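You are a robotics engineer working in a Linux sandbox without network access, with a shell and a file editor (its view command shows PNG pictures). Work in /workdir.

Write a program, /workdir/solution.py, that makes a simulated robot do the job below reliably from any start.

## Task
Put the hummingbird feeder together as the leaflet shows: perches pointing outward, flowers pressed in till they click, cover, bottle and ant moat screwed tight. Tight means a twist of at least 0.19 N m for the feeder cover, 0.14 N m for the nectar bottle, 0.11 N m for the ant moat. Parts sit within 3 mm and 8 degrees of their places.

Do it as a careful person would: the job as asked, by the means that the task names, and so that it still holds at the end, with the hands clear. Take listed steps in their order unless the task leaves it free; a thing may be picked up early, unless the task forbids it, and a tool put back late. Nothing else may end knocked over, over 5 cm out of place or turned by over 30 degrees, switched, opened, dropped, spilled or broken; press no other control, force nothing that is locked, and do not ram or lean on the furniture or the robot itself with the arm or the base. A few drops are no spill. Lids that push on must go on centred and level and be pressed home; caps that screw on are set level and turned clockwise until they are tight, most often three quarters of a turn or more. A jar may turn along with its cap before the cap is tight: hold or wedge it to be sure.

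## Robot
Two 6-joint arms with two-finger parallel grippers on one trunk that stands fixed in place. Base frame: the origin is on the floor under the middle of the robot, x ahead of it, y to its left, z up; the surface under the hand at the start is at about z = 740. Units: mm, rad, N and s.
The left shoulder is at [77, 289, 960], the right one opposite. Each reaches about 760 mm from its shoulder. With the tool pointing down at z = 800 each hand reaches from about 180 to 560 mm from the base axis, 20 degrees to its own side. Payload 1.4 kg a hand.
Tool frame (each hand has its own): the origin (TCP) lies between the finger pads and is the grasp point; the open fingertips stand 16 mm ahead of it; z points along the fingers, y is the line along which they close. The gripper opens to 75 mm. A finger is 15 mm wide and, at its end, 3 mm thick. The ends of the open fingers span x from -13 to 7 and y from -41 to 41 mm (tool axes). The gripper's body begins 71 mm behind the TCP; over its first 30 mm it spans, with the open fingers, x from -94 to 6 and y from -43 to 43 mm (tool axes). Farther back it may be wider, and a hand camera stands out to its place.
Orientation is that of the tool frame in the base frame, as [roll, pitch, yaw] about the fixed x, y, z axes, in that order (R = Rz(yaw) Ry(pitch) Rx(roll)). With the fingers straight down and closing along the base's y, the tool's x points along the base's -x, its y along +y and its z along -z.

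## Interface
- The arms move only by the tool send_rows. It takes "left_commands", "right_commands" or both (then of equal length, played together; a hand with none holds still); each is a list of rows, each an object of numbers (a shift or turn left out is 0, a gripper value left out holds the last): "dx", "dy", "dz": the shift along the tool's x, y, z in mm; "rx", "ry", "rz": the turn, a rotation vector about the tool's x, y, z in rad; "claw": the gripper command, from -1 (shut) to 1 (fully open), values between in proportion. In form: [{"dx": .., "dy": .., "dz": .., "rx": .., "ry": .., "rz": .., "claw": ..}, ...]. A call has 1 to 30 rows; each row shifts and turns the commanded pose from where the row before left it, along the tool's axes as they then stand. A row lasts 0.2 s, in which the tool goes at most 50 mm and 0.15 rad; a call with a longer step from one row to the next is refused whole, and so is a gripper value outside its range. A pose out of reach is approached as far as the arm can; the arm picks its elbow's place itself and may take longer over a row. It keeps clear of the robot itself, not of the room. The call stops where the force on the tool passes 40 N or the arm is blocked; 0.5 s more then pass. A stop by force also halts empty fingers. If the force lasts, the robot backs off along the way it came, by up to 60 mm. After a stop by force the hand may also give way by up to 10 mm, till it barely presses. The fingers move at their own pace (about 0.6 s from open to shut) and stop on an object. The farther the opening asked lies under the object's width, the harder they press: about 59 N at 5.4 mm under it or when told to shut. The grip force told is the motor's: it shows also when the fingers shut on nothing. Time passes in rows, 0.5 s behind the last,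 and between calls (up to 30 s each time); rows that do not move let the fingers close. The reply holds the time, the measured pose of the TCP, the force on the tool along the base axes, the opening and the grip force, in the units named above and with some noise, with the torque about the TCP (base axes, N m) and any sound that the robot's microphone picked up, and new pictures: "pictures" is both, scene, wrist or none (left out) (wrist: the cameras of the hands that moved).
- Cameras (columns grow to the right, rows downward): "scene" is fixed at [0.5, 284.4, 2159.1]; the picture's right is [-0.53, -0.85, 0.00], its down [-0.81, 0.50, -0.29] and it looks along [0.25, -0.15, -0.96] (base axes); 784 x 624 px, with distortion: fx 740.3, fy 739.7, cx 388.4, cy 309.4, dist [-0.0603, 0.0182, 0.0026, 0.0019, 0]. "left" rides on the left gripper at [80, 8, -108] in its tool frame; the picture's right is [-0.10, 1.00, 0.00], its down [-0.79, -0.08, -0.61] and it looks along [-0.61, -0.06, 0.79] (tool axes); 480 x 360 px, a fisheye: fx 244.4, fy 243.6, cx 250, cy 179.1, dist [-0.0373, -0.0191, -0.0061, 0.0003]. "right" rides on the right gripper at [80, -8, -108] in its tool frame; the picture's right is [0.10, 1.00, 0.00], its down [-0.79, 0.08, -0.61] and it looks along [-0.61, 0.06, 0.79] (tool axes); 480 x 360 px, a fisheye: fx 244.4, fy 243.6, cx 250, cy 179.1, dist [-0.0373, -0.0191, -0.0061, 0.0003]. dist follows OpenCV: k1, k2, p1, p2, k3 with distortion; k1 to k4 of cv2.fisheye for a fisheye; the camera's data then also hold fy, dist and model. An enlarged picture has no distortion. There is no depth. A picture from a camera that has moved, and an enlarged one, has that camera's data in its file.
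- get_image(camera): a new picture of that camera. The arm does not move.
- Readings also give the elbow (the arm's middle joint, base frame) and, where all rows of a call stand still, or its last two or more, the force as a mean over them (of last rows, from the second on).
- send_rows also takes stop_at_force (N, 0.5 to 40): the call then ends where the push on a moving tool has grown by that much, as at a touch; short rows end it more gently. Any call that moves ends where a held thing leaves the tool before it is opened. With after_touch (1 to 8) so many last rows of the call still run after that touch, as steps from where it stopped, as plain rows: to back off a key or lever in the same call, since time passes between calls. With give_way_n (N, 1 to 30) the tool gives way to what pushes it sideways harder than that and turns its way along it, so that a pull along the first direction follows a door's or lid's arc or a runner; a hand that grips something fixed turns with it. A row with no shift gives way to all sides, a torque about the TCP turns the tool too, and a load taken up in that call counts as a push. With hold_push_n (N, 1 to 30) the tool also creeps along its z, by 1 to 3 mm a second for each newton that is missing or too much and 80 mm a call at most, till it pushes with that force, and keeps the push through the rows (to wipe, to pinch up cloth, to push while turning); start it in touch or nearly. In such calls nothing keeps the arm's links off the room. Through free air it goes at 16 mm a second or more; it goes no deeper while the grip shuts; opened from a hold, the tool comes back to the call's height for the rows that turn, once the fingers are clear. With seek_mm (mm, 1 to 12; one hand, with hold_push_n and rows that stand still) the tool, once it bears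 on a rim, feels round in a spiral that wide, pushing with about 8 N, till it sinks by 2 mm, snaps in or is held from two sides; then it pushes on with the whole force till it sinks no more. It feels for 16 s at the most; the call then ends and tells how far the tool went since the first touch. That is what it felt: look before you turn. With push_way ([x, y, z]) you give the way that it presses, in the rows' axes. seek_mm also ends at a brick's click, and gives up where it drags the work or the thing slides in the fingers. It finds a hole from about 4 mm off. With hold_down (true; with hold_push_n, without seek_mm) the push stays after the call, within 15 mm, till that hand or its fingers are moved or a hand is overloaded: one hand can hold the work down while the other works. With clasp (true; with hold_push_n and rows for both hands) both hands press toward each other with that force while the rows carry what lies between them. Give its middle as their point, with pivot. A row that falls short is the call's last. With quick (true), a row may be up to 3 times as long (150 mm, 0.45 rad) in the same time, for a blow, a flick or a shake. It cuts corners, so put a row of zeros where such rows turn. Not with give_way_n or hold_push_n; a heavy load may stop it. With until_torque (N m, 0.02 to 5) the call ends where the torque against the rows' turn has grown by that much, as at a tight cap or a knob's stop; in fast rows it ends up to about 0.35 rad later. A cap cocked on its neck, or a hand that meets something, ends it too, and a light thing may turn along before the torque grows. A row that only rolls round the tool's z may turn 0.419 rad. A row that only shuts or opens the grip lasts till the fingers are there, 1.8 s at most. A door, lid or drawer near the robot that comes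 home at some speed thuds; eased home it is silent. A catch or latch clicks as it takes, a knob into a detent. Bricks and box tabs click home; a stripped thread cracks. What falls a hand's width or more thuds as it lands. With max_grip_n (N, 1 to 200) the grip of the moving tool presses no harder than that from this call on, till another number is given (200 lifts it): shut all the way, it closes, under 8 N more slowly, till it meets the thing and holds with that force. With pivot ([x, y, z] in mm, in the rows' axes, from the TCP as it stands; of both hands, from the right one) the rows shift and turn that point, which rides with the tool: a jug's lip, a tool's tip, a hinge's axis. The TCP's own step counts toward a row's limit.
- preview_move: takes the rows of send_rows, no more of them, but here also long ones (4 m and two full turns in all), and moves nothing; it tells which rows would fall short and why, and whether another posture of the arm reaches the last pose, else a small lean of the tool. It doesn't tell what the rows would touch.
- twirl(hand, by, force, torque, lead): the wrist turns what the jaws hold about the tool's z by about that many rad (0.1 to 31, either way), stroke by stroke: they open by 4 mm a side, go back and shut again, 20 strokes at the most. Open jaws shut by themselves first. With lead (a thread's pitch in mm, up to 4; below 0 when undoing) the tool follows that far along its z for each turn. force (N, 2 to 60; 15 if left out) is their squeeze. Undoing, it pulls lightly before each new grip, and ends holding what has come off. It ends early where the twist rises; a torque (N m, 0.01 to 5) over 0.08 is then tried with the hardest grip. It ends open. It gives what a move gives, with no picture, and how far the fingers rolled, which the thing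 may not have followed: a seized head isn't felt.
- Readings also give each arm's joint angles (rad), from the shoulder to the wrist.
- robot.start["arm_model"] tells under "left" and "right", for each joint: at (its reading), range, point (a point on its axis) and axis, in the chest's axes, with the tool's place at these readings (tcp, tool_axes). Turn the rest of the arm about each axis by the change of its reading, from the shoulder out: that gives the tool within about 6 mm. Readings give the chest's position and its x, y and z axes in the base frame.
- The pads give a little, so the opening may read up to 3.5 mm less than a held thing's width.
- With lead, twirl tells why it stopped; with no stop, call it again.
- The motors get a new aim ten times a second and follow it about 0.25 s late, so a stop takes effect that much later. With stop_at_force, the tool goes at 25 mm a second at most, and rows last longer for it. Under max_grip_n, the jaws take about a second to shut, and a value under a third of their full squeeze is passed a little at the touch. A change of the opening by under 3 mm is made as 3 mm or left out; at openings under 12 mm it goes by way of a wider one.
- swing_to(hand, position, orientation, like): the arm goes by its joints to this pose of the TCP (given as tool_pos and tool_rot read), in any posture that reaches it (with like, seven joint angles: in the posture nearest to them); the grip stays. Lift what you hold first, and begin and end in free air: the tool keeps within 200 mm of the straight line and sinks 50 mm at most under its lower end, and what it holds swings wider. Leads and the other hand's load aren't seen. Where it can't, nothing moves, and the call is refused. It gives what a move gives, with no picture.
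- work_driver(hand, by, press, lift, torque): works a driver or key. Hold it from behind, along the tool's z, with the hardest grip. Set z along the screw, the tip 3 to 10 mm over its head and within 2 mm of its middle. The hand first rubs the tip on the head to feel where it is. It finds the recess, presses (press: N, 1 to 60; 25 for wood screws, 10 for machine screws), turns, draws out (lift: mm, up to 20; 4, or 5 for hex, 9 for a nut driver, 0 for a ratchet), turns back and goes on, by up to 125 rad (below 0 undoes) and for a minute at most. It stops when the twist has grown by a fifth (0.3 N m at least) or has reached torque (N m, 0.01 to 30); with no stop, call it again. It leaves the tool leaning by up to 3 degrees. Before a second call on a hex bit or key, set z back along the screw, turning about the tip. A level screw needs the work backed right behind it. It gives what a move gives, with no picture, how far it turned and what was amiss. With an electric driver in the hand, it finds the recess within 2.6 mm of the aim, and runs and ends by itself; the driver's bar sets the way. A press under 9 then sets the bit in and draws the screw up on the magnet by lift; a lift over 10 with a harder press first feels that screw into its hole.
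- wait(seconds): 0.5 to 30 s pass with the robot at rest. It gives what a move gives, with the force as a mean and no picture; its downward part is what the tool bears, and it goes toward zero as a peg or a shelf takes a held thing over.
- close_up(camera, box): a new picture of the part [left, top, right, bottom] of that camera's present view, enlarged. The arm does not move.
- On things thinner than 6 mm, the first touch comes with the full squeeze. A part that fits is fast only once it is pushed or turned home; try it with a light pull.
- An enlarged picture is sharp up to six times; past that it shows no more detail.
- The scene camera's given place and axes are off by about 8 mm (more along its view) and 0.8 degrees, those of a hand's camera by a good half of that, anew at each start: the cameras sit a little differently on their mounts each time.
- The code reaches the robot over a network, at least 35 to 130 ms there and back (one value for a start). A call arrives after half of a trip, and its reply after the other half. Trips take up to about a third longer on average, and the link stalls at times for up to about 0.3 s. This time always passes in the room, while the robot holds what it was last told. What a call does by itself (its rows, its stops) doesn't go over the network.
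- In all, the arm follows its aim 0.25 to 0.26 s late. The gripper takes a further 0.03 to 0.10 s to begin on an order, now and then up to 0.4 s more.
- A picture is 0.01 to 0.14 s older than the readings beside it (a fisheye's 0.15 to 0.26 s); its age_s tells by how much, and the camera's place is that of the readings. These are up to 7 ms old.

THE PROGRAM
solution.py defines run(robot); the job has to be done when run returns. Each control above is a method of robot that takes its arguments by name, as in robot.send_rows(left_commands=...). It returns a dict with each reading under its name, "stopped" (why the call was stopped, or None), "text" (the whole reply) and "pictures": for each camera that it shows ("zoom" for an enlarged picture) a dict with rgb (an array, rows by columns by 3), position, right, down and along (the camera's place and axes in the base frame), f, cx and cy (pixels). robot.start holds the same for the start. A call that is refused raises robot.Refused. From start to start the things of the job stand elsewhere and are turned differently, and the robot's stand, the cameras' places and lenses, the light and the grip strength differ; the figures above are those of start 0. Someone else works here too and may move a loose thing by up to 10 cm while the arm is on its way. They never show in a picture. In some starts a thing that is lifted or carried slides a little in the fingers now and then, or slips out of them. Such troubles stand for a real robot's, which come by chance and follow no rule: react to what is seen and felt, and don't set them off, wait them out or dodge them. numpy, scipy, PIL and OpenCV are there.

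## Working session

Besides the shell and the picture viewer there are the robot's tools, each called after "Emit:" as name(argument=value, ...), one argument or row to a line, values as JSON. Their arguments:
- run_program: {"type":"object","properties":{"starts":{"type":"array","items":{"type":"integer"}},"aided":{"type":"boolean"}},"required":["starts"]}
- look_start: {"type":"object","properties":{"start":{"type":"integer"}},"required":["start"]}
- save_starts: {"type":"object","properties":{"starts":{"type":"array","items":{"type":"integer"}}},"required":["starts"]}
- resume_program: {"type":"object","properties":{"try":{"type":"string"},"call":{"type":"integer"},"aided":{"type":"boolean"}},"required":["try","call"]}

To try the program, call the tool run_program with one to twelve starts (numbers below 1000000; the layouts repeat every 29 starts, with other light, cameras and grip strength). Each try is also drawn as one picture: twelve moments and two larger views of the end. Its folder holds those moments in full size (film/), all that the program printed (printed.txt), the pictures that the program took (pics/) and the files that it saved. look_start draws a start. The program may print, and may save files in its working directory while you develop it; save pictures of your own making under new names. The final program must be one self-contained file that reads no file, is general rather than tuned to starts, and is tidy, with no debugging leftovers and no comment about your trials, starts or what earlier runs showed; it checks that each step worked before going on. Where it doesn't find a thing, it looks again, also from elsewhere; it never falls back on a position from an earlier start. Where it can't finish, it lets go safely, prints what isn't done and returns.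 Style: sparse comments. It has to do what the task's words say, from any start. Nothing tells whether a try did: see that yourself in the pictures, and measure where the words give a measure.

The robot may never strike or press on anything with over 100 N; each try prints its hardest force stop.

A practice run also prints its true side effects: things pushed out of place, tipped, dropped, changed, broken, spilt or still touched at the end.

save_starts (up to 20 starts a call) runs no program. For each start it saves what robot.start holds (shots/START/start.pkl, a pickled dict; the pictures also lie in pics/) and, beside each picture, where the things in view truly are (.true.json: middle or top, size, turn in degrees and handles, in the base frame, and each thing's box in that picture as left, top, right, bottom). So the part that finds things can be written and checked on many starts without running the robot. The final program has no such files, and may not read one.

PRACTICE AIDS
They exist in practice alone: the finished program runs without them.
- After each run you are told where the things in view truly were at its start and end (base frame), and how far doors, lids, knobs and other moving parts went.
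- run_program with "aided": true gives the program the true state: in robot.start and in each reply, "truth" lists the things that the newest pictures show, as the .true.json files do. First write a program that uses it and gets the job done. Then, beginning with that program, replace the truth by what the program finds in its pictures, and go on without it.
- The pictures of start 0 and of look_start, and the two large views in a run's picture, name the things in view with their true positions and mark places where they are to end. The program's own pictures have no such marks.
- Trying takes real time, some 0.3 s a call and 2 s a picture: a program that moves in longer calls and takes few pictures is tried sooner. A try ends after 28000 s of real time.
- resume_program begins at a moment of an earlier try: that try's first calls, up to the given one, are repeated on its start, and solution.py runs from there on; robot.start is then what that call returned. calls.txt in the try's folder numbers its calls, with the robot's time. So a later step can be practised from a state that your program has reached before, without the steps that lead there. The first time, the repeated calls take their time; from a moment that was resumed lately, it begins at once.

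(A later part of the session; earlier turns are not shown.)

```bash
cd /workdir/dev; sed -n 580,1180p final.py
```

```text
class Estimate:
    """One Kalman filter over the errors of both arms and the poses of all things."""

    def __init__(self):
        self.nodes, self.cov = [], np.zeros((0, 0))

    def enrol(self, node, spread):
        self.nodes.append(node)
        self.cov = np.pad(self.cov, (0, len(spread)))
        node.slot = slice(len(self.cov) - len(spread), len(self.cov))
        self.loosen(node, spread)

    def loosen(self, node, spread, keep=1.0):
        self.cov[node.slot] *= keep
        self.cov[:, node.slot] *= keep
        self.cov[node.slot, node.slot] += spread

    def expect(self, base, node):
        """Pose of a node in a base's frame, how it depends on the state, and its covariance."""
        pose = node.pose()
        slope = adjoint(inverse(pose)) @ (node.slope() - base.slope())
        return inverse(base.pose()) @ pose, slope, slope @ self.cov @ slope.T

    def update(self, slope, info, evidence):
        reach = self.cov @ slope.T
        gain = reach @ np.linalg.inv(np.eye(6) + info @ slope @ reach)
        self.cov -= gain @ info @ reach.T
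        self.cov = (self.cov + self.cov.T) / 2
        step = gain @ evidence
        for node in self.nodes:
            node.correct(step[node.slot])

    def ground(self, thing, height, spread):
        """Tells that a thing's lowest point lies at about this height."""
        foot = thing.corners()[thing.corners()[:, 2].argmin()]
        info = np.diag([0, 0, spread ** -2, 0, 0, 0])
        self.update(adjoint(shift(*-foot)) @ thing.slope(), info, info[2] * (height - foot[2]))

    def weigh(self, camera, thing, match, bearing=False):
        """What a match says beyond the expected pose, and how surprising that is; bearing trusts little but the direction."""
        expected, slope, spread = self.expect(camera, thing)
        depth = 0.03 if bearing else (0.003 if thing.shape.radius > 50 else 0.01) * (1 if camera.arm else 4)
        vague = np.array([depth * inverse(match.pose)[:3, 3], 1.5 * bearing * thing.pose()[2, :3]])
        floor = variance(0.1, 0.1, 0.1, *[1.0 if bearing else 0.15] * 3)
        floor[:3, :3] += vague.T @ vague
        soften = np.linalg.inv(np.eye(6) + match.info @ floor)
        info = soften @ match.info
        evidence = soften @ (match.info @ untwist(inverse(expected) @ match.pose) - match.pull)
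        surprise = evidence @ np.linalg.solve(info + info @ spread @ info + 1e-4 * np.eye(6), evidence)
        return (slope, info, evidence), surprise


class Node:
    """A frame that hangs on a parent, or on the room."""

    def __init__(self, estimate, parent, local, spread):
        self.estimate, self.parent, self.local = estimate, parent, local
        estimate.enrol(self, spread)

    def pose(self):
        return self.parent.pose() @ self.local if self.parent else self.local

    def slope(self):
        slope = self.parent.slope() if self.parent else np.zeros((6, len(self.estimate.cov)))
        slope[:, self.slot] += adjoint(self.pose()) @ self.freedom()
        return slope

    def freedom(self):
        return np.eye(6)

    def correct(self, step):
        self.local = self.local @ twist(step)

    def hang(self, parent, pose, spread):
        self.parent, self.local = parent, inverse(parent.pose()) @ pose if parent else pose
        self.estimate.loosen(self, spread, keep=0.0)


class Joints(Node):
    """The arm's chain: each joint has an offset and sags under gravity, but the first trails by its play instead."""

    def __init__(self, estimate, parent):
        super().__init__(estimate, parent, np.eye(4), variance(1, 1, 1, 2.5, 2.5, 2.5, 0.05, 0.03, 0.15, 0.2, 0.25, 0.1))
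        self.errors = np.array([0, 0, 0, 0, 0, 0, 0.15, 0.04, 0.08, 0.45, 0.14, 0.0])
        self.read, self.trail = np.zeros(6), 0.0

    def loads(self, read):
        return np.r_[self.trail, weight_torques(read)[1:]]

    def error(self, read):
        return self.errors[:6] + self.errors[6:] * self.loads(read)

    def swing(self, angles):
        for step in np.diff(angles):
            self.trail = np.clip(self.trail - step / 0.35, -1, 1)

    def note(self, read):
        self.read, self.torques = read, self.loads(read)
        self.correct(0)

    def correct(self, step):
        self.errors += step
        self.frames = links(self.read + self.errors[:6] + self.errors[6:] * self.torques)
        self.local = self.frames[-1]

    def freedom(self):
        back = inverse(self.local)
        axes = np.array([adjoint(back @ link)[:, 3 + axis] for link, (axis, _) in zip(self.frames, JOINTS)]).T
        return np.c_[axes, axes * self.torques]


class Camera(Node):
    def __init__(self, estimate, name, data, parent, local, spread):
        super().__init__(estimate, parent, local, spread)
        self.name, self.lens, self.balance, self.arm = name, Lens(data), white_balance(data['rgb']), None


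class Thing(Node):
    def __init__(self, estimate, shape):
        super().__init__(estimate, None, np.eye(4), np.eye(6))
        self.shape, self.known, self.fitted, self.failures = shape, False, False, 0

    def middle(self):
        return moved(self.pose(), self.shape.centre)

    def corners(self):
        return moved(self.pose(), self.shape.corners)


# -------------------------------------------------------------------- arms

WOBBLE = variance(0.6, 0.6, 0.6, 0.12, 0.12, 0.12)
RUN_UP = np.array([0.95, 0.8, 0.9, 1.5, 1.0, 2.0])
ROW_KEYS = ('dx', 'dy', 'dz', 'rx', 'ry', 'rz')


class Arm:
    """One arm. Goals are true poses; the readings and commands are off from them."""

    def __init__(self, robot, side, estimate):
        self.robot, self.side, self.estimate = robot, side, estimate
        self.shoulder = shift(60, 300 * SIDE[side], 960)
        self.base = Node(estimate, None, self.shoulder, variance(5, 4, 5, 0.4, 0.7, 0.3))
        self.joints = Joints(estimate, self.base)
        self.flange = Node(estimate, self.joints, np.eye(4), variance(1.5, 1, 1.5, 0.3, 0.3, 0.3))
        self.hand = Node(estimate, self.flange, np.eye(4), WOBBLE)
        data = robot.start['pictures'][side]
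        self.camera = Camera(estimate, side, data, self.hand, MOUNT[side], np.zeros((6, 6)))
        self.camera.arm = self
        self.reading = self.load = self.hold = None
        self.sounds = ''
        self.take(robot.start)

    def take(self, reply):
        self.reply, self.opening = reply, reply[self.side + '_gripper_width']
        self.sounds += ''.join(line for line in reply['text'].splitlines() if line.startswith('heard'))
        rotation = Rotation.from_euler('xyz', reply[self.side + '_tool_rot']).as_matrix()
        reading = frame(rotation, reply[self.side + '_tool_pos'])
        if self.reading is not None:
            distance, angle = gap(self.reading, reading)
            keep = np.exp(-distance / 400 - angle / 60 - 0.15)
            self.hand.local = twist(untwist(self.hand.local) * keep)
            self.estimate.loosen(self.hand, WOBBLE * (1 - keep ** 2), keep)
        self.reading = reading
        self.joints.note(joint_angles(inverse(self.shoulder) @ reading)[0])

    def pose(self):
        return self.hand.pose()

    def solve(self, poses):
        """True joint angles for true tool poses, and the degrees to spare at the tightest limit."""
        angles, stretch = joint_angles(inverse(self.base.local) @ poses @ inverse(self.flange.local @ self.hand.local))
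        read = angles - self.joints.errors[:6]
        return angles, np.minimum(np.minimum(read - LOWEST, HIGHEST - read).min(-1), stretch * 0.55)

    def true_pose(self, angles):
        return self.base.local @ links(angles)[-1] @ self.flange.local @ self.hand.local

    def to_reading(self, pose):
        angles = self.solve(pose)[0]
        return self.shoulder @ links(angles - self.joints.error(angles - self.joints.error(angles)))[-1]

    def send(self, steps, opening=None, **options):
        rows = [dict(zip(ROW_KEYS, map(float, [*step[:3], *np.radians(step[3:])]))) for step in steps]
        if opening is not None:
            rows[max(0, len(rows) - 4)]['claw'] = float(np.clip(opening / 37.5 - 1, -1, 1))
        for first in range(0, len(rows), 30):
            self.take(self.robot.send_rows(**{self.side + '_commands': rows[first:first + 30]}, **options))
            if self.reply['stopped']:
                return self.reply['stopped']
            if 'short by' in self.reply['text'] and not options:
                return 'out of reach'

    def follow(self, path, opening=None, rest=3, **options):
        self.joints.swing(self.solve(np.array([self.pose(), *path]))[0][:, 0])
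        readings = [self.reading] + [self.to_reading(pose) for pose in path]
        steps = [untwist(inverse(a) @ b) for a, b in zip(readings, readings[1:])]
        return self.send(steps + [np.zeros(6)] * rest, opening, **options)

    def straight(self, goal, pace=15.0):
        start = self.pose()
        step = untwist(inverse(start) @ goal)
        count = int(max(norm(step[:3]) / pace, norm(step[3:]) / 5)) + 1
        return [start @ twist(step * (i + 1) / count) for i in range(count)]

    def line(self, goal, pace=15.0, **options):
        return self.follow(self.straight(goal, pace), **options)

    def go(self, path, opening=None, **options):
        stopped = self.follow(path, opening, **options)
        if stopped:
            raise (Bump if self.reply['stopped'] else Setback)(f'the {self.side} arm was stopped: {stopped}')

    def approach(self, goal, start, within=0.8, tries=4, aim=None, aside=(0, 0, 0)):
        """Comes to a pose from start and tells by how much it missed; aim looks and renews the goal.

        Friction leaves the same error after the same run-up, so another run makes up for it.
        Each joint runs up the way it would from start, though the run may begin aside from there.
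        """
        first, end = goal, self.solve(goal)[0]
        lead, draws = self.solve(start)[0] - end, np.random.default_rng(0).uniform(-1, 1, (3000, 6))
        leads = np.sign(np.where(abs(lead) < RUN_UP / 8, draws, lead)) * np.maximum(abs(lead) * (1 + draws / 2), RUN_UP * (1 + 2 * draws ** 4))
        lead = leads[(norm(self.true_pose(end + leads)[:, :3, 3] - start[:3, 3] - aside) + 0.5 * norm(leads - lead)).argmin()]
        limits, miss = np.array([LOWEST + 0.3, HIGHEST - 0.3]) + self.joints.error(end), np.zeros(6)
        for count in range(tries):
            end, spare = self.solve(goal @ twist(miss * (0.1 if count < 3 and norm(miss[:3]) > 2 else 0.5)))
            if spare < 0.3:
                raise Setback(f'the {self.side} arm cannot reach so far')
            run = list(self.true_pose(np.clip(end + np.outer([1, 1, 0.7, 0.4, 0.15, 0], lead), *limits)))
            self.go(self.straight(run[0]) + run[1:], rest=2)
            if self.lift() > 14:
                raise Bump(f'the {self.side} hand met something')
            goal = aim() if aim else goal
            miss = untwist(inverse(goal) @ self.pose())
            off = norm(goal[:3, :3] @ miss[:3] * (1, 1, 0.5))
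            if off < within * (1 + 0.15 * count) and norm(miss[3:]) < 1.5 or not alike(first, goal):
                break
        return max(norm(miss[:3]), norm(miss[3:]) / 2)

    def lift(self):
        """The upward force on the tool."""
        return self.reply[self.side + '_wrist_force'][2]

    def down(self):
        """The way to command, in the tool's axes, that truly leads down."""
        way = (inverse(self.reading) @ self.to_reading(shift(z=-10) @ self.pose()))[:3, 3]
        return [float(v) for v in unit(way)]

    def push(self, force, rows=6, **options):
        return self.send([np.zeros(6)] * rows, hold_push_n=force, push_way=self.down(), **options)

    def grip(self, opening, force=200):
        self.send([np.zeros(6)], opening, max_grip_n=force)

    def holds(self):
        return abs(self.opening - self.hold.width) < 4.5

    def body(self, angles=None):
        """Centres of 45 mm balls that fill the arm from the elbow to the wrist."""
        frames = self.joints.frames if angles is None else links(angles)
        spine = np.array([frames[1][:3, 3], frames[2][:3, 3], moved(frames[2], (-60, 0, 60)),
                          frames[3][:3, 3], frames[4][:3, 3]])
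        return moved(self.base.local, np.linspace(spine[:-1], spine[1:], 6)[1:].reshape(-1, 3))


# ---------------------------------------------------------------- the room

def turns(tilts, step, spins=(0,), top=360):
    return [turn(Z, yaw) @ turn(Y, lean) @ turn(Z, spin) for lean in tilts
            for yaw in (np.arange(0, top, step) if lean % 180 else [0]) for spin in spins]


FLAT = (BASIN, COVER, BOARD, BLOCK)
PERCH_REST = 27.0
LIKELY = {BASIN: turns([0], 0, range(0, 72, 6)), COVER: turns([0], 0, range(0, 72, 12)),
          BOARD: turns([0], 0, range(0, 180, 6)), BLOCK: turns([0], 0, range(0, 180, 9)),
          PERCH: [turn(Z, yaw) @ turn(Y, pitch) @ turn(X, roll) for yaw in range(0, 360, 10)
                  for pitch, roll in ((PERCH_REST, 0), (0, 0), (-16, 73), (-16, -73), (5, 180))],
          FLOWER: turns((0, 22, 45, 68, 90, 124, 150, 180), 20, (0, 24, 48)),
          BOTTLE: turns((0, 90), 5), MOAT: turns((0, 80, 100), 12, range(0, 180, 45))}
USUAL_TILT = {BASIN: 0, COVER: 0, BOARD: 0, BLOCK: 0, PERCH: PERCH_REST, FLOWER: 0, BOTTLE: 90, MOAT: 90}
ANY_WAY, ALL_ROUND = turns(range(0, 181, 20), 20, range(0, 360, 24)), turns([0], 0, range(0, 360, 6))
AREAS = {BASIN: (3000, 24000), COVER: (3000, 20000), BOARD: (7000, 48000), BLOCK: (2000, 14000),
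         PERCH: (110, 1500), FLOWER: (110, 1200), MOAT: (450, 3600), BOTTLE: (150, 9000)}
SLIDES = np.array([(x, 0, z, 0, pitch, 0) for x, z in ((0, 0), (4, 0), (-4, 0), (0, 4), (0, -4)) for pitch in (-12, 0, 12)])
FLIPS = {shape: shift(z=waist) @ turn(X, 180) @ shift(z=-waist) for shape, waist in ((BOTTLE, 95.4), (FLOWER, 1.3))}
CHEST = Convex(box((0, 171), (-425, 425), (700, 880)))


class Room:
    """What is known of the things on the table, and how to look at them and move among them."""

    def __init__(self, robot):
        self.robot, self.estimate = robot, Estimate()
        self.arms = [Arm(robot, side, self.estimate) for side in SIDE]
        data = robot.start['pictures']['scene']
        self.scene = Camera(self.estimate, 'scene', data, None, given_pose(data), variance(6, 6, 12, 0.7, 0.7, 0.7))
        shapes = [BASIN, COVER, BOARD, BLOCK, BOTTLE, MOAT] + [PERCH] * 5 + [FLOWER] * 5
        self.things = [Thing(self.estimate, shape) for shape in shapes]
        self.footprints, self.hints = [], []
        self.basin, self.cover, self.board, self.block, self.bottle, self.moat = self.things[:6]

    def known(self, *without):
        return [thing for thing in self.things if thing.known and self.root(thing).known and thing not in without]

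    def holder(self, thing):
        return next((arm for arm in self.arms if arm.load is thing), None)

    def other(self, arm):
        return self.arms[arm is self.arms[0]]

    # Pictures

    def snap(self, camera, box=None):
< truncated lines 316-357 >
...g):
        return self.root(thing.parent) if isinstance(thing.parent, Thing) else thing

    def parts(self, thing):
        return [part for part in self.things if part is not thing and self.root(part) is thing]

    def accept(self, camera, thing, match):
        helping = bool(camera.arm and self.other(camera.arm).load)
        for slack in (0, 2, 10):
            self.estimate.loosen(self.root(thing), self.doubt(self.root(thing), slack))
            news, surprise = self.estimate.weigh(camera, thing, match, bearing=helping)
            if surprise < 35:
                break
        self.estimate.update(*news)

    def track(self, picture, thing, thorough=True):
        """Refines a thing's pose from a picture: True if it shows about where expected, None if it may, else False."""
        pose, _, spread = self.estimate.expect(picture.camera, thing)
        spread = 4 * spread + variance(1, 1, 1, 1, 1, 1)
        scale = picture.focal[0] / norm(pose[:3, 3])
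        reach = np.clip(scale * np.sqrt(np.trace(spread[:3, :3])), 6, 26)
        others = self.around(picture.camera, thing)
        if pose[2, 3] < 30 or len(outline(thing.shape, pose, picture, others)[0]) < 22:
            return None
        match = Match(thing.shape, picture, pose, spread, others, reach)
        wide, in_hand = variance(3, 3, 3, 6, 6, 6), thorough and self.holder(thing)
        for good, slides in ((0.78, SLIDES), (0.5, SLIDES * (3, 1, 3, 1, 0.5, 1)), (0.5, SLIDES * (2, 1, 2, 1, 2.2, 1))):
            if in_hand and match.score < good:
                hand = pose @ inverse(thing.local)
                slid = max((Match(thing.shape, picture, hand @ twist(slide) @ thing.local, wide, others, 26) for slide in slides),
                           key=lambda match: match.merit)
                match = slid if slid.score > match.score + 0.1 and slid.merit > match.merit + 6 else match
        if thorough and thing.shape in FLIPS and self.root(thing) is thing:
            flipped = Match(thing.shape, picture, match.pose @ FLIPS[thing.shape], wide, others, 10)
            if flipped.merit > match.merit + 10 and flipped.score > 0.7:
                thing.hang(thing.parent, picture.camera.pose() @ flipped.pose, wide)
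                match = flipped
        needed = 0.45 if in_hand else 0.55 if thing.parent else 0.65 if thing.shape.rings else 0.73
        if match.score < needed or match.hits < 22:
            return None if match.score > 0.42 else False
        self.accept(picture.camera, thing, match)
        return True

    def floors(self, thing, eye, place):
        """Heights of the surfaces that a thing may lie on, if it is seen towards a place."""
        floors = [TABLE]
        for other in self.known() if thing.shape not in FLAT else ():
            pose, core = other.pose(), other.shape.core
            if other.shape in FLAT and core.entry(moved(inverse(pose), eye), (place - eye)[None] @ pose[:3, :3])[0] < np.inf:
                floors.append(pose[2, 3] + core.high[2])
        return floors

    def recognise(self, picture, thing, place, lenience=0.0, ways=None):
        """The best match of a loose thing near a place, searched over the ways that it may lie."""
        shape, eye, parts = thing.shape, picture.camera.pose(), self.parts(thing)
        whole = shape.carrying([(part.shape, inverse(thing.pose()) @ part.pose(), part.fitted) for part in parts])
        others, last = self.around(picture.camera, thing, *parts), inverse(eye) @ thing.pose()
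        spread = variance(20, 20, 20, 2, 2, 10) if shape in FLAT else variance(20, 20, 20, 12, 12, 12)

        def unmoved(match):
            return thing.known and shape not in FLAT and alike(shape.nearest(match.pose, last), last)

        def worth(match):
            return match.merit - 4 * (abs(tilt(eye @ match.pose) - USUAL_TILT[shape]) > 6) + 12 * unmoved(match)

        matches = [Match(whole, picture, last, spread, others, 12)] if thing.known else []
        for floor in self.floors(thing, eye[:3, 3], place):
            poses = []
            for way in ways or (ALL_ROUND if parts else LIKELY[shape]):
                pose = shape.resting(way, place, floor)
                rise = (moved(pose, shape.centre)[2] - place[2]) / (eye[2, 3] - place[2])
                poses.append(inverse(eye) @ shift(*(rise * (eye[:3, 3] - place))[:2]) @ pose)
            poses = [pose for pose in poses if moved(pose, shape.centre)[2] > 40]
            matches += search(whole, picture, poses, spread, others) if poses else []
        if not matches:
            return None
        best = max(matches, key=worth)
        if shape in FLIPS:
            best = max(best, Match(whole, picture, best.pose @ FLIPS[shape], spread, others, 10), key=worth)
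        if (thing.known or parts) and best.score > 0.5:
            twins = shape.nearest(best.pose, last) @ shape.symmetries[:None if parts else 1]
            matches = [Match(whole, picture, pose, spread, others, 3) for pose in twins]
            best = max(matches, key=lambda match: match.merit + 8 * (match is matches[0]))
        foot = moved(eye @ best.pose, shape.corners)[:, 2].min() - TABLE
        doubt = 12 + 0.04 * norm(best.pose[:3, 3])
        needed = 0.6 if parts else 0.65 if shape.rings or unmoved(best) else 0.75 - lenience
        if best.score > needed and best.merit > 20 - 80 * lenience and -doubt < foot < doubt + 35 * (shape not in FLAT):
            return best

    def adopt(self, camera, thing, match):
        """Takes a match as the thing's pose, afresh unless it agrees with what was known."""
        pose = camera.pose() @ match.pose
        afresh = not thing.known or self.estimate.weigh(camera, thing, match)[1] > 60
        if afresh:
            if thing.shape in FLAT:
                self.lay(thing, pose, 50, 30)
            else:
                thing.hang(None, pose, variance(50, 50, 50, 30, 30, 30))
            thing.known = True
        self.accept(camera, thing, match)
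        if afresh and thing.shape not in FLAT:
            self.rest(thing, camera)

    def lay(self, thing, pose, slack, swing):
        thing.hang(None, shift(z=TABLE - pose[2, 3]) @ levelled(pose), variance(slack, slack, 0.2, 0.05, 0.05, swing))

    def turned(self, picture, thing):
        """Finds how a part has turned on its seat."""
        pose, others = inverse(picture.camera.pose()) @ thing.pose(), self.around(picture.camera, thing)
        best = max((Match(thing.shape, picture, pose @ turn(Z, angle), variance(1, 1, 2, 1, 1, 6), others, 14)
                    for angle in range(-36, 36, 8)), key=lambda match: match.merit)
        thing.local = thing.local @ turn(Z, untwist(inverse(pose) @ best.pose)[5])
        self.track(picture, thing)

    def rest(self, thing, camera):
        """A loose thing lies on the table, unless it is seen against something that could bear it."""
        eye, place = camera.pose()[:3, 3], thing.middle()
        height = place[2] - thing.corners()[:, 2].min()
        places = eye + np.outer((TABLE + height + np.array([0, 25]) - eye[2]) / (place - eye)[2], place - eye)
        for other in self.known():
            corners = moved(inverse(other.pose()), places) * (1, 1, 0) + (0, 0, 5)
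            if other.shape in FLAT and min(piece.distance(corners, 20) for piece in other.shape.pieces) < 10:
                return self.estimate.ground(thing, TABLE + 10, 8)
        self.estimate.ground(thing, TABLE, 0.7)

    def spots(self, picture, thing):
        """Places where a wide picture has the thing's colour and nothing known accounts for it."""
        shape, eye = thing.shape, picture.camera.pose()
        taken = np.zeros(picture.size[::-1], np.uint8)
        for other, pose in self.around(picture.camera, thing):
            if other.colour == shape.colour:
                picture.paint(other.pieces, pose, taken)
        mask = picture.colour('ring' if shape.rings else shape.colour)[1].astype(np.uint8)
        mask &= 1 - cv2.dilate(taken, np.ones((9, 9)))
        if shape.rings:
            _, labels, stats, _ = cv2.connectedComponentsWithStats(mask)
            mask &= stats[labels, 2:4].max(-1) >= 12
            span = 45 * picture.focal[0] / (eye[2, 3] - TABLE)
            mask = cv2.morphologyEx(mask, cv2.MORPH_CLOSE, np.ones((int(span) | 1,) * 2))
        _, _, stats, centres = cv2.connectedComponentsWithStats(mask)
        places = []
        for area, centre in zip(stats[1:, cv2.CC_STAT_AREA], centres[1:]):
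            ray = eye[:3, :3] @ picture.ray(centre) if area > 12 else np.zeros(3)
            if ray[2] < -0.4:
                run = (TABLE + min(shape.centre[2], 28) + 4 - eye[2, 3]) / ray[2]
                if AREAS[shape][0] < area * (run / picture.focal[0]) ** 2 < AREAS[shape][1]:
                    places.append(eye[:3, 3] + run * ray)
        return places

    def reach_of(self, place):
        return min(norm(place[:2] - arm.shoulder[:2, 3]) for arm in self.arms)

    def discover(self, wide, things, lenience=0.0, limit=3):
        """Looks closely where a wide picture may show things."""
        failed = []
        for thing in things:
            places = [place for place in self.spots(wide, thing) if self.reach_of(place) < 790 and place[0] > 170
                      and not any(shape is thing.shape and norm(place - spot) < 8 for shape, spot in failed)]
            for place in sorted(places, key=self.reach_of)[:limit]:
                picture = self.zoom(wide.camera, place[None], thing.shape.radius * 1.25 + 12)
                match = self.recognise(picture, thing, place, lenience)
                if not match and wide.camera.arm and thing.shape in (PERCH, FLOWER, MOAT):
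                    match = self.recognise(picture, thing, place, lenience, ANY_WAY)
                if match:
                    self.adopt(wide.camera, thing, match)
                    break
                failed.append((thing.shape, place))
        self.hints += failed

    def scan(self, things):
        """Searches the view of the scene camera; the pale bottle shows only in enlarged tiles."""
        self.discover(self.snap(self.scene), [thing for thing in things if thing is not self.bottle])
        tiles = np.array([(x, y, TABLE + 40) for x in (370, 620) for y in (-500, -250, 0, 250, 500)], float)
        for place in sorted(tiles, key=lambda place: norm(place - (520, -250, TABLE))):
            if self.bottle in things and not self.bottle.known:
                self.discover(self.zoom(self.scene, place[None], 175), [self.bottle])

    def look(self, arm, thing, points=None, margin=6):
        """Takes a close picture of a thing, or of points near it, and refines its pose."""
        spread = self.estimate.expect(arm.camera, thing)[2]
        margin += min(50, 2 * np.sqrt(np.trace(spread[:3, :3])))
        picture = self.zoom(arm.camera, thing.corners() if points is None else points, margin)
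        if arm.load not in (None, thing):
            self.estimate.loosen(arm.load, variance(0.15, 0.15, 0.15, *[9 / arm.load.shape.radius] * 3))
            self.track(picture, arm.load, thorough=False)
        seen = self.track(picture, thing)
        if thing is self.basin and self.cover.fitted:
            seen = max(seen, self.track(picture, self.cover), key=[None, False, True].index)
        if not seen and thing.parent is None:
            match = self.recognise(picture, thing, thing.middle())
            if match:
                self.adopt(arm.camera, thing, match)
                seen = True
        return seen

    def look_around(self, arm, thing):
        """Refines the poses of the things that lie close to one."""
        place = thing.middle()
        for other in self.known(thing, *self.parts(thing)):
            near = norm(moved(other.pose(), other.shape.surface) - place).min() < thing.shape.radius + 22
            if near and other.parent is None:
                self.track(self.zoom(arm.camera, place[None], thing.shape.radius + 60), other)

    # Room to move

    def ground(self):
        """Axes and bounds of the rectangle around all places where things were found: that much is table."""
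        yaw = np.degrees(np.arctan2(*self.board.pose()[1::-1, 0])) if self.board.known else 0
        axes = turn(Z, 45 - (yaw + 45) % 90)[:2, :2]
        points = np.vstack(self.footprints)[:, :2] @ axes.T
        return axes, points.min(0), points.max(0)

    def obstacles(self, arm, *without, parked=False):
        """Points on all that the arm may meet, the large solids, balls that fill the other arm, and the leaflet's least x."""
        other, things = self.other(arm), self.known(arm.load, *without)
        if not self.basin.known and self.parts(self.basin):
            things += [self.basin, *self.parts(self.basin)]
        pose = self.home(other) if parked else other.pose()
        points = [moved(thing.pose(), thing.shape.surface) for thing in things] + [moved(pose, gripper(other.opening).surface)]
        solids = [(thing.shape.core, inverse(thing.pose())) for thing in things if thing.shape.radius > 50]
        back = max([620] + [corners[:, 0].max() for corners in self.footprints])
        return np.vstack(points), solids, other.body(other.solve(pose)[0]), back

    def clearance(self, arm, pose, opening, obstacles, load=None, limit=25.0):
        """The least distance from the hand at a pose, and from a load (shape, pose in the hand), to anything."""
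        points, solids, balls, back = obstacles
        hand = gripper(opening)
        corners, body = moved(pose, hand.corners), arm.body(arm.solve(pose)[0])
        least = min(CHEST.distance(moved(pose, hand.surface), limit), corners[:, 2].min() - TABLE, body[:, 2].min() - 45 - TABLE,
                    (back + 35 + 0.2 * (corners[:, 2] - TABLE) - corners[:, 0]).min(),
                    norm(balls[:, None] - body).min() - 100, norm(balls[:, None] - corners).min() - 60,
                    *(solid.distance(moved(local, corners), limit) for solid, local in solids))
        high = points[points[:, 2] > body[-12:, 2].min() - 45 - limit]
        least = min(least, norm(high[:, None] - body[-12:]).min(initial=np.inf) - 45)
        for shape, place in [(hand, pose)] + ([(load[0], pose @ load[1])] if load else []):
            near = moved(inverse(place), points[np.square(points - moved(place, shape.centre)) @ np.ones(3) < (shape.radius + limit) ** 2])
            least = min([least] + [piece.distance(near, limit) for piece in shape.pieces])
        return least

    def raised(self, arm, pose, height):
        """A pose higher up, leaning or drawn in as far as the arm's reach demands."""
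        inward = unit(arm.shoulder[:2, 3] - pose[:2, 3])
        for pull, lean in ((0, 0), (0, 8), (0, -8), (0.3, 0), (0, 16), (0, -16), (0.3, 16), (0.7, 0), (0.7, 25), (1.2, 0), (1.2, 35)):
            tipped = twist(np.array([0, 0, 0, -inward[1], inward[0], 0]) * lean) @ pose
            via = frame(tipped[:3, :3], pose[:3, 3] + (*(pull * height * inward), height))
```

```bash
cd /workdir/dev; sed -n 1181,1700p final.py
```

```text
            if arm.solve(via)[1] > 2:
                return via
        return self.raised(arm, pose, height - 20) if height > 20 else pose

    def route(self, arm, goal, opening):
        """Tool poses from here to a goal: the lowest of some arches that stays clear, or else a detour."""
        obstacles, start = self.obstacles(arm), arm.pose()
        load = (arm.load.shape, arm.load.local) if arm.load else None
        width = max(opening, arm.opening)

        def room(pose):
            foot = moved(pose @ load[1], load[0].corners)[:, 2].min() - TABLE if load else np.inf
            return min(foot, self.clearance(arm, pose, width, obstacles, load))

        def detours():
            low, chance = min(start[2, 3], goal[2, 3]), np.random.default_rng(0)
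            arches = []
            for height in (0, 25, 55, 90, 130, 180, 240, 300):
                arches.append([self.raised(arm, pose, max(0, low + height - pose[2, 3])) for pose in (start, goal)])
                yield arches[-1]
            for first, last in arches[::2]:
                yield first, self.home(arm), last
            for first, last in arches * 25:
                middle = arm.true_pose(arm.solve(np.array([first, last]))[0].mean(0) + chance.normal(0, 22, 6))
                if best[0] < -3 and arm.solve(middle)[1] > 4:
                    yield first, middle, last

        ends, best = (room(start), room(goal)), (-np.inf, None)
        for vias in detours():
            path = self.sweep(arm, [start, *vias, goal], 22.0 if load else 32.0)
            spare = np.inf
            for pose in path:
                needed = min(16, *(0.6 * min(end, 15) - 1 + 0.2 * gap(pose, place)[0]
                                   for end, place in zip(ends, (start, goal))))
                spare = min(spare, room(pose) - needed)
                if spare < min(0, best[0]):
                    break
            if spare >= 0:
                return path
            best = max(best, (spare, path), key=lambda pair: pair[0])
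        if best[0] < -8:
            raise NoWay('no clear way was found')
        return best[1]

    def sweep(self, arm, poses, pace):
        """Steps through poses by the joints, slowing down at each."""
        path = []
        for a, b in zip(poses, poses[1:]):
            first, last = arm.solve(a)[0], arm.solve(b)[0]
            fine = arm.true_pose(np.linspace(first, last, 11))
            steps = np.array([gap(c, d) for c, d in zip(fine, fine[1:])]).max(0) * 10
            count = int(np.ceil(max(steps[0] / pace, steps[1] / 6.5) - 0.01))
            if count:
                strides = np.minimum(np.minimum(np.arange(count + 2), np.arange(count + 2)[::-1]), 2) + 1
                path += list(arm.true_pose(first + np.outer(np.cumsum(strides) / strides.sum(), last - first)))
        return path or poses[-1:]

    def travel(self, arm, goal, opening=None):
        arm.go(self.route(arm, goal, arm.opening if opening is None else opening), opening)
        if gap(arm.pose(), goal)[0] > 8:
            arm.go(arm.straight(goal))

    def home(self, arm):
        return pointing_down((270, 470 * SIDE[arm.side], 985), 35 * SIDE[arm.side], 10)

    def viewpoints(self, arm, place, distances, floor, leans=(-15, 0, 15, 30), yaws=(-60, -30, 0, 30, 60), rolls=(-40, 0, 40)):
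        """Tool poses that show a place in the free part of the camera's picture."""
        heading = np.degrees(np.arctan2(*(place[:2] - arm.shoulder[:2, 3])[::-1]))
        sight = turn(X, 18)[:3, 2]
        poses = []
        for distance, yaw, lean, roll in itertools.product(distances, yaws, leans, rolls):
            pose = pointing_down((0, 0, 0), heading + yaw, lean, roll)
            poses.append(shift(*(place - moved(pose @ arm.camera.local, distance * sight))) @ pose)
        poses = np.array(poses)
        return poses[(arm.solve(poses)[1] > 8) & (poses[:, 2, 3] > floor) & (poses[:, 0, 3] > 190)]

    def hidden(self, arm, poses, points, *without):
        """The share of the points that is hidden from an arm's camera at each of some tool poses."""
        other, eyes = self.other(arm), (poses @ arm.camera.local)[:, :3, 3]
        screens = [(thing.shape, thing.pose()) for thing in self.known(*without)] + [(gripper(other.opening), other.pose())]
        blocked = np.zeros((len(points), len(eyes)), bool)
        for row, point in zip(blocked, points):
            row |= (norm(np.cross(other.body()[:, None] - point, unit(eyes - point))) < 50).any(0)
            for piece in gripper(arm.opening).pieces:
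                row |= piece.entry(arm.camera.local[:3, 3], np.einsum('ni,nij->nj', point - eyes, poses[:, :3, :3])) < 1
            for shape, pose in screens:
                for piece in shape.pieces:
                    row |= piece.entry(moved(inverse(pose), point), (eyes - point) @ pose[:3, :3]) < 1
        return blocked.mean(0)


# ---------------------------------------------------------------- planning

class Grip:
    """A way to hold a shape: tool poses in its frame, one for each turn of it that makes no difference."""

    def __init__(self, poses, width, opening, cost, kind):
        self.poses, self.width, self.opening, self.cost, self.kind = poses, width, opening, cost, kind


def grip_margin(shape, hold, width):
    """By how much the hand may be off before its pads miss the gripped faces or land on wider parts."""
    points = moved(inverse(hold), shape.surface)
    depth, wider = pad_depth(points), abs(points[:, 1]) > width / 2 + 1.3
    if min(piece.distance(points, 5) for piece in gripper(width + 2.5).pieces) < 0.3:
        return -np.inf
    near = ~wider & (depth > -3)
    bites = [depth[near & (out > out[near].max() - 0.4)].max() for out in (points[:, 1], -points[:, 1])]
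    return min(min(bites) - 1, -depth[wider & (abs(points[:, 1]) < width / 2 + 10)].max(initial=-9))


def make_grips(shape, spins, *families):
    """Families give kind, frames whose y is the closing line, width, opening, pitches, depths and cost.

    Of the depths, the surest is kept, and the shallowest that will do: it leaves most room at the fingertips.
    """
    grips = []
    for kind, bases, width, opening, pitches, depths, cost in families:
        for base, pitch in itertools.product(bases, pitches):
            options = []
            for rank, depth in enumerate(depths):
                holds = [base @ turn(Y, 180 - pitch) @ shift(x=aside, z=-depth) for aside in (1.5, -0.5, 3.5)]
                risks = [1.6 * max(2.4 - grip_margin(shape, hold, width), 0) ** 2 + 0.1 * i for i, hold in enumerate(holds)]
                if min(risks) < 5:
                    options.append(Grip(spins @ holds[np.argmin(risks)], width, opening, cost + 0.12 * rank + min(risks), kind))
            grips += dict.fromkeys(sorted(options, key=lambda grip: grip.cost)[:1] + options[-1:])
    return grips


def all_grips():
    round_spins, both = turn(Z, np.arange(0, 360, 20)), turn(Z, np.array([0, 180]))
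    circle = range(-180, 180, 10)
    return {
        BASIN: make_grips(BASIN, BASIN.symmetries,
                          ('main', shift(77, 0, 9) @ both, 19.5, 40, range(-30, 51, 10), (10, 13), 0)),
        COVER: make_grips(COVER, round_spins, ('main', [shift(z=22)], 36.8, 56, range(-30, 51, 10), (9, 12), 0)),
        PERCH: make_grips(PERCH, np.eye(4)[None],
                          ('main', shift(2.5, 0, 7) @ both, 15.6, 31, circle, (11, 13.5), 0),
                          ('rod', [shift(23, 0, 7.88) @ turn(X, roll) @ end for roll in range(0, 360, 15) for end in both],
                           5.3, 19, (-15, 0, 20, 40), (11,), 1.5),
                          ('ends', shift(2.5, 0, 7.88) @ both @ turn(Z, 90), 18.6, 34, (-70, -55, -40, -28, 28, 40, 55, 70), (20.8,), 3.0),
                          ('peg', shift(0, 0, 0.8) @ turn(X, np.array([-90, 90])), 25, 40, circle, (11,), 2.0)),
        FLOWER: make_grips(FLOWER, round_spins,
                           ('main', [shift(z=8.3)], 13.6, 29, circle, np.arange(10, 17.0), 0),
                           ('petals', [shift(z=1.2)], 26.5, 42, circle, (8, 10, 12), 1.2)),
        BOTTLE: make_grips(BOTTLE, round_spins,
                           ('main', [shift(z=95)], 55.4, 75, range(-150, 151, 10), (3,), 0),
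                           ('main', [shift(z=72), shift(z=120)], 55.4, 75, range(-150, 151, 10), (3,), 0.4),
                           ('neck', [shift(z=11)], 26, 46, range(-150, 151, 10), (8,), 3.0)),
        MOAT: make_grips(MOAT, round_spins, ('main', [shift(z=24.5)], 44.2, 64, circle, (6, 10), 0)),
    }


# Poses in which a part may be set down between two grips, with their cost.
RESTS = {BASIN: [(way, 0) for way in turns([0], 0, (0, 24, 48))], COVER: [(np.eye(4), 0)],
         PERCH: [(way, 0) for way in turns([PERCH_REST], 30)],
         FLOWER: [(np.eye(4), 0.3)] + [(way, 0) for way in turns([46, 124], 30)]
         + [(way, 1.0) for way in turns([60, 110], 30)],
         BOTTLE: [(way, 0) for way in turns([90], 20)],
         MOAT: [(np.eye(4), 0)] + [(way, 0) for way in turns([90], 30)] + [(way, 1.0) for way in turns([12], 30)]}
HANDLES = {PERCH: (2.5, 0, 7), FLOWER: (0, 0, 5.5), MOAT: (0, 0, 23)}
REGRIP = 5.0


def feeder_radius(thing):
    """How far from the feeder's axis a thing has to lie; the cover goes on before the perches, which pass over the board."""
    return {COVER: 95.0, BOARD: 98.0}.get(thing.shape, 122.0)


class Planner:
    def __init__(self, room):
        self.room, self.grips, self.reserved = room, all_grips(), None
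        self.tried, self.shunned = None, []

    def shun(self):
        """Steers later plans away from the tool pose that was tried last."""
        self.shunned += [self.tried] * bool(self.tried)
        self.tried = None

    def failed(self, arm, poses):
        """How often an arm had a setback at poses much like these."""
        return sum(((poses[..., :3, :3] * tool[:3, :3]).sum((-1, -2)) > 2.8) & (norm(poses[..., :3, 3] - tool[:3, 3]) < 25)
                   for other, tool in self.shunned if other is arm)

    def free_places(self, *without):
        """Grid points over the part of the table that things have stood on, with the free radius at each."""
        axes, low, high = self.room.ground()
        grid = np.stack(np.meshgrid(*(np.arange(a, b, 10) for a, b in zip(low, high))), -1).reshape(-1, 2)
        inside = np.minimum(grid - low, high - grid).min(1)
        points = np.vstack([moved(thing.pose(), thing.shape.surface) for thing in self.room.known(*without)])
        return grid @ axes, cKDTree(points[:, :2]).query(grid @ axes)[0], inside

    def way(self, place):
        """Where the feeder's axis passes on its way to a place: once it has parts, it is slid there."""
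        basin = self.room.basin
        return np.linspace(basin.pose()[:2, 3], place, 7)[1 if self.room.parts(basin) else -1:]

    def spots(self, thing):
        places, free, inside = self.free_places(thing)
        size = norm(thing.shape.corners[:, :2] if thing.shape in FLAT else thing.shape.corners - thing.shape.centre).max()
        if self.reserved is not None:
            free = np.minimum(free, norm(places - self.way(self.reserved)[:, None]).min(0) - feeder_radius(thing))
        lack = np.maximum(np.maximum(size + 12 - free, (min(size, 45) - inside) / 4), 0)
        reach = [norm(places - arm.shoulder[:2, 3]) for arm in self.room.arms]
        base = 3 * np.clip(size + 55 - free, 0, None) + 0.1 * norm(places - thing.middle()[:2]) + np.where(lack < 7, 60 * lack, np.inf)
        wishes = [np.maximum(*reach), norm(places - thing.middle()[:2])]
        wishes += [abs(radius - best) for radius in reach for best in (400, 470)]
        chosen = []
        for wish in wishes:
            cost = base + wish + sum(500 * (norm(places - spot) < 45) for spot in chosen)
            if np.isfinite(cost.min()):
                chosen.append(places[cost.argmin()])
        return chosen

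    def rests(self, thing):
        """Poses to set a thing down in, with their costs. A small one may also stay turned as it is."""
        ways, arm = [(way, TABLE, cost) for way, cost in RESTS[thing.shape]], self.room.holder(thing)
        if thing.shape in HANDLES:
            drop = thing.corners()[:, 2].min() - moved(arm.pose(), gripper(arm.hold.opening).hull)[:, 2].min() if arm else -9
            ways += [(turn(Z, yaw) @ thing.pose(), TABLE + np.clip(drop + 3, 0, 12), 4.0 if arm else 1.0) for yaw in range(0, 360, 30)]
        return [(thing.shape.resting(way, spot, floor), cost) for spot in self.spots(thing) for way, floor, cost in ways]

    def strain(self, arm, poses, opening, floor=TABLE):
        """How awkward tool poses are for an arm's joints, and a guess at their crowding from the surface below."""
        spare = arm.solve(poses)[1]
        lowest = (poses[..., 2, :3] @ gripper(opening).hull.T).min(-1) + poses[..., 2, 3] - floor
        lean = 180 - tilt(poses)
        cost = 9 / np.maximum(spare, 3) + (lean / 50) ** 2 + 2.5 * self.failed(arm, poses)
        return np.where((spare > 3) & (lowest > 1.5), cost, np.inf), 4 / np.clip(lowest, 1.5, 3.2)

    @staticmethod
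    def slant(shape, poses):
        """The cost of fitting: seen from above, a large part hides its seat; a leaning hand skids with a small one."""
        if shape in (BOTTLE, MOAT):
            return np.clip(12 * poses[..., 2, 0] - 1, 0, 4)
        view = np.degrees(np.arcsin(-poses[..., 2, :3] @ (-0.6, 0, 0.8)))
        return (np.clip(168 - tilt(poses), 0, None) / 10) ** 2 + (np.clip(48 - view, 0, None) / 11) ** 2

    def crowding(self, arm, tool, opening, obstacles):
        """The cost of what stands near a grip and its approach."""
        if min(arm.solve(shift(z=25) @ tool)[1], arm.solve(tool @ shift(z=-45))[1]) < 1.5:
            return np.inf
        spare = np.inf
        for back in (0, 20, 45):
            spare = min(spare, self.room.clearance(arm, tool @ shift(z=-back), opening, obstacles))
            if spare < -0.5:
                return np.inf
        return 4.0 / spare if spare > 1 else 12 - 8 * spare

    def pinches(self, arm, thing):
        """Grips that take a part as it lies, however it may turn as the fingers close. They only serve to set it down."""
        handle, usual = moved(thing.pose(), HANDLES[thing.shape]), self.grips[thing.shape][0].poses
        heading = np.degrees(np.arctan2(*(handle - arm.shoulder[:3, 3])[1::-1]))
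        yaw, lean, roll, aside, depth = np.random.default_rng(0).uniform((-55, 0, -118, -1, 9), (55, 62, 118, 4, 15), (20000, 5)).T
        tools = pointing_down(handle, heading + yaw, lean, roll)
        tools[..., 3] += aside[:, None] * tools[..., 0] - depth[:, None] * tools[..., 2]
        for hold in inverse(thing.pose()) @ tools[self.strain(arm, tools, 24)[0] < np.inf][:700]:
            points = moved(inverse(hold), thing.shape.surface)
            points = points[pad_depth(points) > -1.5]
            first, second = (points[side > side.max() - 1].mean(0) for side in (points[:, 1], -points[:, 1]))
            width = np.ptp(points[:, 1])
            skew = norm((first - second)[::2]) / width
            if skew < 0.6 and pad_depth(np.array([first, second])).min() > 1.5:
                poses = usual @ inverse(usual[0]) @ hold @ shift(y=(first + second)[1] / 2)
                yield arm, Grip(poses, width, width + 10, 4 + 8 * skew + width / 6, 'rough')

    def drag(self, thing, way):
        """The best arm, grip and tool pose to shift a thing over the table."""
        options = []
        for arm, grip in itertools.product(self.room.arms, self.grips[thing.shape]):
            tools = thing.pose() @ grip.poses
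            costs = self.strain(arm, np.array([tools, way @ tools]), grip.opening)[0].sum(0) + grip.cost
            options += [(cost, arm, grip, tool) for cost, tool in zip(costs, tools) if cost < np.inf]
        obstacles = {arm: self.room.obstacles(arm, thing, parked=True) for arm in self.room.arms}
        for _, arm, grip, tool in sorted(options, key=lambda option: option[0]):
            if self.crowding(arm, tool, grip.opening, obstacles[arm]) < 2:
                return arm, grip, tool
        raise Setback(f'no way was found to shift the {thing.shape.name}')

    def plan(self, thing, goals):
        moves = self.cheapest(thing, goals)[1]
        if not moves:
            raise Setback(f'no way was found to take the {thing.shape.name} to its place')
        return moves

    def cheapest(self, thing, goals):
        """The cost and the chain of moves (arm, grip, tool pose to take it, tool pose to leave it, whether at a goal)."""
        holds = [(arm, grip) for arm in self.room.arms for grip in self.grips[thing.shape]]
        best = self.chain(thing, holds, [], goals)
        if best[0] > 2 * REGRIP + 2:
            best = min(best, self.chain(thing, holds, self.rests(thing), goals), key=lambda result: result[0])
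        if best[0] > 2 * REGRIP + 12 and thing.shape in HANDLES and not thing.parent:
            holds += [hold for arm in self.room.arms for hold in self.pinches(arm, thing)]
            best = min(best, self.chain(thing, holds, self.rests(thing), goals), key=lambda result: result[0])
        return best

    def chain(self, thing, holds, rests, goals):
        holder = self.room.holder(thing)
        if holder:
            used = holder.hold
            poses = used.poses @ inverse(used.poses[0]) @ inverse(thing.local)
            holds = holds + [(holder, Grip(poses, used.width, used.opening, used.cost, used.kind))]
        places = np.array([thing.pose()] + [pose for pose, _ in rests] + [pose for pose, _ in goals])
        tolls = np.array([0] + [cost for _, cost in rests + goals])
        first_goal = len(places) - len(goals)
        seats = norm(places[:, :2, 3] - self.room.basin.pose()[:2, 3]) < 80 * (thing is not self.room.basin)
        seats[:first_goal] = False
        floors = np.where(seats, np.minimum(places[:, 2, 3] - 1, TABLE + 35), TABLE)[:, None]
        costs, guesses = np.stack([self.strain(arm, places[:, None] @ grip.poses, grip.opening, floors) for arm, grip in holds], 2)
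        costs += guesses + [[grip.cost / 2] for _, grip in holds]
        if thing.shape not in FLAT:
            costs[seats] += np.stack([self.slant(thing.shape, places[seats, None] @ grip.poses) for _, grip in holds], 1)
        costs[first_goal:, [grip.kind == 'rough' for _, grip in holds]] = np.inf
        if holder:
            costs[0] = np.inf
            costs[0, -1] = 0
        obstacles = {arm: self.room.obstacles(arm, thing, parked=True) for arm in self.room.arms}
        checked, best = set(), costs.min(2)
        for _ in range(1500 if goals else 0):
            steps = self.shortest(best, tolls, first_goal, bool(holder))
            if steps is None:
                break
            total, steps = steps
            visits = [(place, hold, costs[place, hold].argmin()) for start, hold, end in steps for place in (start, end)]
            fresh = [visit for visit in visits[bool(holder):] if visit not in checked]
            if not fresh:
                tools = [places[place] @ holds[hold][1].poses[spin] for place, hold, spin in visits]
                return total, [(*holds[hold], tools[2 * i], tools[2 * i + 1], end >= first_goal)
                               for i, (_, hold, end) in enumerate(steps)]
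            for place, hold, spin in fresh:
                arm, grip = holds[hold]
                checked.add((place, hold, spin))
                crowding = max(self.crowding(arm, places[place] @ grip.poses[spin], opening, obstacles[arm])
                               for opening in (grip.opening, grip.width)[:1 + seats[place]])
                costs[place, hold, spin] += crowding - guesses[place, hold, spin]
                best[place, hold] = costs[place, hold].min()
        return np.inf, None

    @staticmethod
    def shortest(costs, tolls, first_goal, held):
        """Cheapest run of (place, hold, place) from place 0 to a goal."""
        reached, layers, result = np.r_[0, np.full(len(costs) - 1, np.inf)], [], None
        for depth in range(4 if first_goal > 1 else 1):
            taking = reached[:first_goal, None] + costs[:first_goal]
            if held and depth:
                taking[:, -1] = np.inf
            leaving = taking.min(0) + costs
            reached = leaving.min(1) + tolls + REGRIP
            reached[0] = np.inf
            layers.append((taking.argmin(0), leaving.argmin(1)))
            end = first_goal + reached[first_goal:].argmin()
            if reached[end] < (result[0] if result else np.inf):
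                result = reached[end], []
                for starts, holds in layers[::-1]:
                    result[1].insert(0, (starts[holds[end]], holds[end], end))
                    end = starts[holds[end]]
        return result


# ---------------------------------------------------------------- handling

SQUEEZE = {BASIN: [200], COVER: [200], PERCH: [200], FLOWER: [6, 200], BOTTLE: [30], MOAT: [30]}
TILES = np.array([(x, y, TABLE + 8) for x in (310, 470, 630) for y in range(-550, 551, 220)], float)


class Handler:
    """Finds things, picks them up and puts them down."""

    def __init__(self, robot):
        self.robot, self.room = robot, Room(robot)
        self.planner, self.strayed, self.troubled = Planner(self.room), [], set()

    def missing(self):
        return [thing for thing in self.room.things if not thing.known]

    def park(self, *arms):
        for arm in arms:
            if gap(arm.pose(), self.room.home(arm))[0] > 20:
                self.room.travel(arm, self.room.home(arm))

    def view(self, arm, points, distances, rate, *without, **options):
        """Takes the camera to a free viewpoint that has little in its way and rates low by its joint angles and offset."""
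        room, place = self.room, points.mean(0)
        floor = TABLE + (70 if not self.missing() else 110 if room.bottle in room.known() else 260 if room.bottle.known else 210)
        poses = room.viewpoints(arm, place, distances, floor, **options)
        costs = rate(arm.solve(poses)[0], (poses @ arm.camera.local)[:, :3, 3] - place)
        costs += 200 * room.hidden(arm, poses, points, *without) + 1000 * self.planner.failed(arm, poses)
        obstacles, load = room.obstacles(arm), arm.load and (arm.load.shape, arm.load.local)
        free = (pose for pose in poses[np.argsort(costs)[:np.isfinite(costs).sum()]]
                if room.clearance(arm, pose, arm.opening, obstacles, load, 50) > 40)
        for pose in itertools.islice(free, 8):
            with contextlib.suppress(NoWay):
                self.planner.tried = arm, pose
                room.travel(arm, pose)
                return True

    def views(self, count, arm, points, distances, *without, **options):
        """Yields at near and steep viewpoints that show points from different sides."""
        sides = []

        def rate(angles, offsets):
            likeness = np.max([unit(offsets) @ side for side in sides] + [np.full(len(offsets), 0.4)], 0)
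            ease = 0.2 * norm(angles[:, 3:]) + 0.2 * norm(offsets) - 100 * unit(offsets)[:, 2]
            return np.where(likeness < 0.95, ease + 250 * likeness, np.inf)

        while len(sides) < count and self.view(arm, points, distances, rate, *without, **options):
            sides.append(unit(arm.camera.pose()[:3, 3] - points.mean(0)))
            yield

    def survey(self):
        room = self.room
        blind = [arm for arm in room.arms if not room.find_fingers(arm)]
        self.park(*room.arms)
        room.scan(self.missing())
        for arm in room.arms:
            self.calibrate(arm, arm in blind)
            self.park(arm)
        self.search(self.missing())
        room.footprints = [thing.corners() for thing in room.known()]

    def calibrate(self, arm, blind):
        """Looks at the large things from postures that differ most, which shows the arm's errors."""
        room, postures = self.room, [arm.solve(arm.pose())[0]]
        blind = blind and not room.find_fingers(arm)
        marks = sorted((thing for thing in room.known() if thing.shape in FLAT[:3]),
                       key=lambda thing: norm(thing.middle() - arm.shoulder[:3, 3]))
        for mark in [*marks[:2], room.basin, *marks[:2]]:
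            if mark.known and self.view(arm, mark.middle()[None], (240, 310, 380),
                                        lambda angles, _: -np.min([norm(angles - posture) for posture in postures], 0), mark):
                postures.append(arm.solve(arm.pose())[0])
                blind = blind and not room.find_fingers(arm)
                if room.look(arm, mark) is False:
                    self.lose(mark)
                if self.missing():
                    room.discover(room.snap(arm.camera), self.missing(), limit=1)

    def lose(self, thing):
        if self.room.holder(thing):
            self.room.holder(thing).load = None
        thing.hang(None, thing.pose(), np.eye(6))
        thing.known = thing.fitted = False
        self.strayed.append(thing)

    def search(self, things, lenience=0.0):
        """Looks for lost things with the hands' cameras where they are, from above, and then from place to place."""
        room, tiles, visited = self.room, list(TILES), []

        def lost():
            return [thing for thing in things if not thing.known]

        def visit(place, count, distances):
            arm = room.arms[int(place[1] < 0)]
            self.park(room.other(arm))
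            for _ in self.views(count, arm, place + box((-8, 8), (-8, 8), [0]), distances):
                room.discover(room.snap(arm.camera), lost() if lenience else self.missing(), lenience)
                if not lost():
                    return

        room.hints = []
        for arm in room.arms:
            if lost() and gap(arm.pose(), room.home(arm))[0] > 20:
                room.discover(room.snap(arm.camera), lost())
        if lost():
            self.park(*room.arms)
            room.scan(self.missing())
        while lost() and tiles:
            shapes, last = [thing.shape for thing in lost()], lost()[0].middle()
            hints = [place for shape, place in room.hints if shape in shapes] + [last] * bool(last[2] > 500)
            hints = [place for place in hints if all(norm(place - spot) > 45 for spot in visited)]
            if hints and len(visited) < 6:
                visited.append(min(hints, key=lambda place: norm(place - last)))
                visit(visited[-1], 2, (220, 280))
            else:
                tiles.sort(key=lambda place: norm(place - last))
                visit(tiles.pop(0), 1, (260, 330))
                if len(tiles) % 6 == 0:
                    room.discover(room.snap(room.scene), lost())

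    def sight(self, arm, thing, *focus):
        seen = self.room.look(arm, thing, *focus)
        if seen is False and (thing is not arm.load or not arm.holds()):
            self.lose(thing)
            raise Setback(f'the {thing.shape.name} is not where it was')
        return seen

    def nearest_arm(self, place):
        """The arm nearest to a place, with the other out of its way."""
        arm = min(self.room.arms, key=lambda arm: norm(arm.shoulder[:3, 3] - place))
        self.park(self.room.other(arm))
        return arm

    def examine(self, thing):
        arm = self.nearest_arm(thing.middle())
        for _ in self.views(2, arm, thing.middle()[None], (190, 240, 300), thing):
            self.sight(arm, thing)
            self.room.look_around(arm, thing)

    def close_on(self, arm, thing, grip):
        arm.hold = grip
        for force in SQUEEZE[thing.shape]:
            arm.grip(0, force)
            if grip.kind == 'rough':
                grip.width = max(arm.opening, 8)
            if not arm.holds():
                raise Setback(f'the grip on the {thing.shape.name} failed')

    def grasp(self, arm, thing, grip, tool):
        """Closes a hand on a thing, unless it turns out to lie otherwise than was planned for."""
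        room, planned, root = self.room, thing.pose(), self.room.root(thing)
        hold = inverse(planned) @ tool

        def aim():
            self.sight(arm, root)
            return renewed()

        def renewed():
            pose = thing.shape.nearest(thing.pose(), planned) @ hold
            floor = max(TABLE, thing.corners()[:, 2].min())
            return shift(z=max(0, floor + 1 - moved(pose, gripper(grip.opening).hull)[:, 2].min())) @ pose
```

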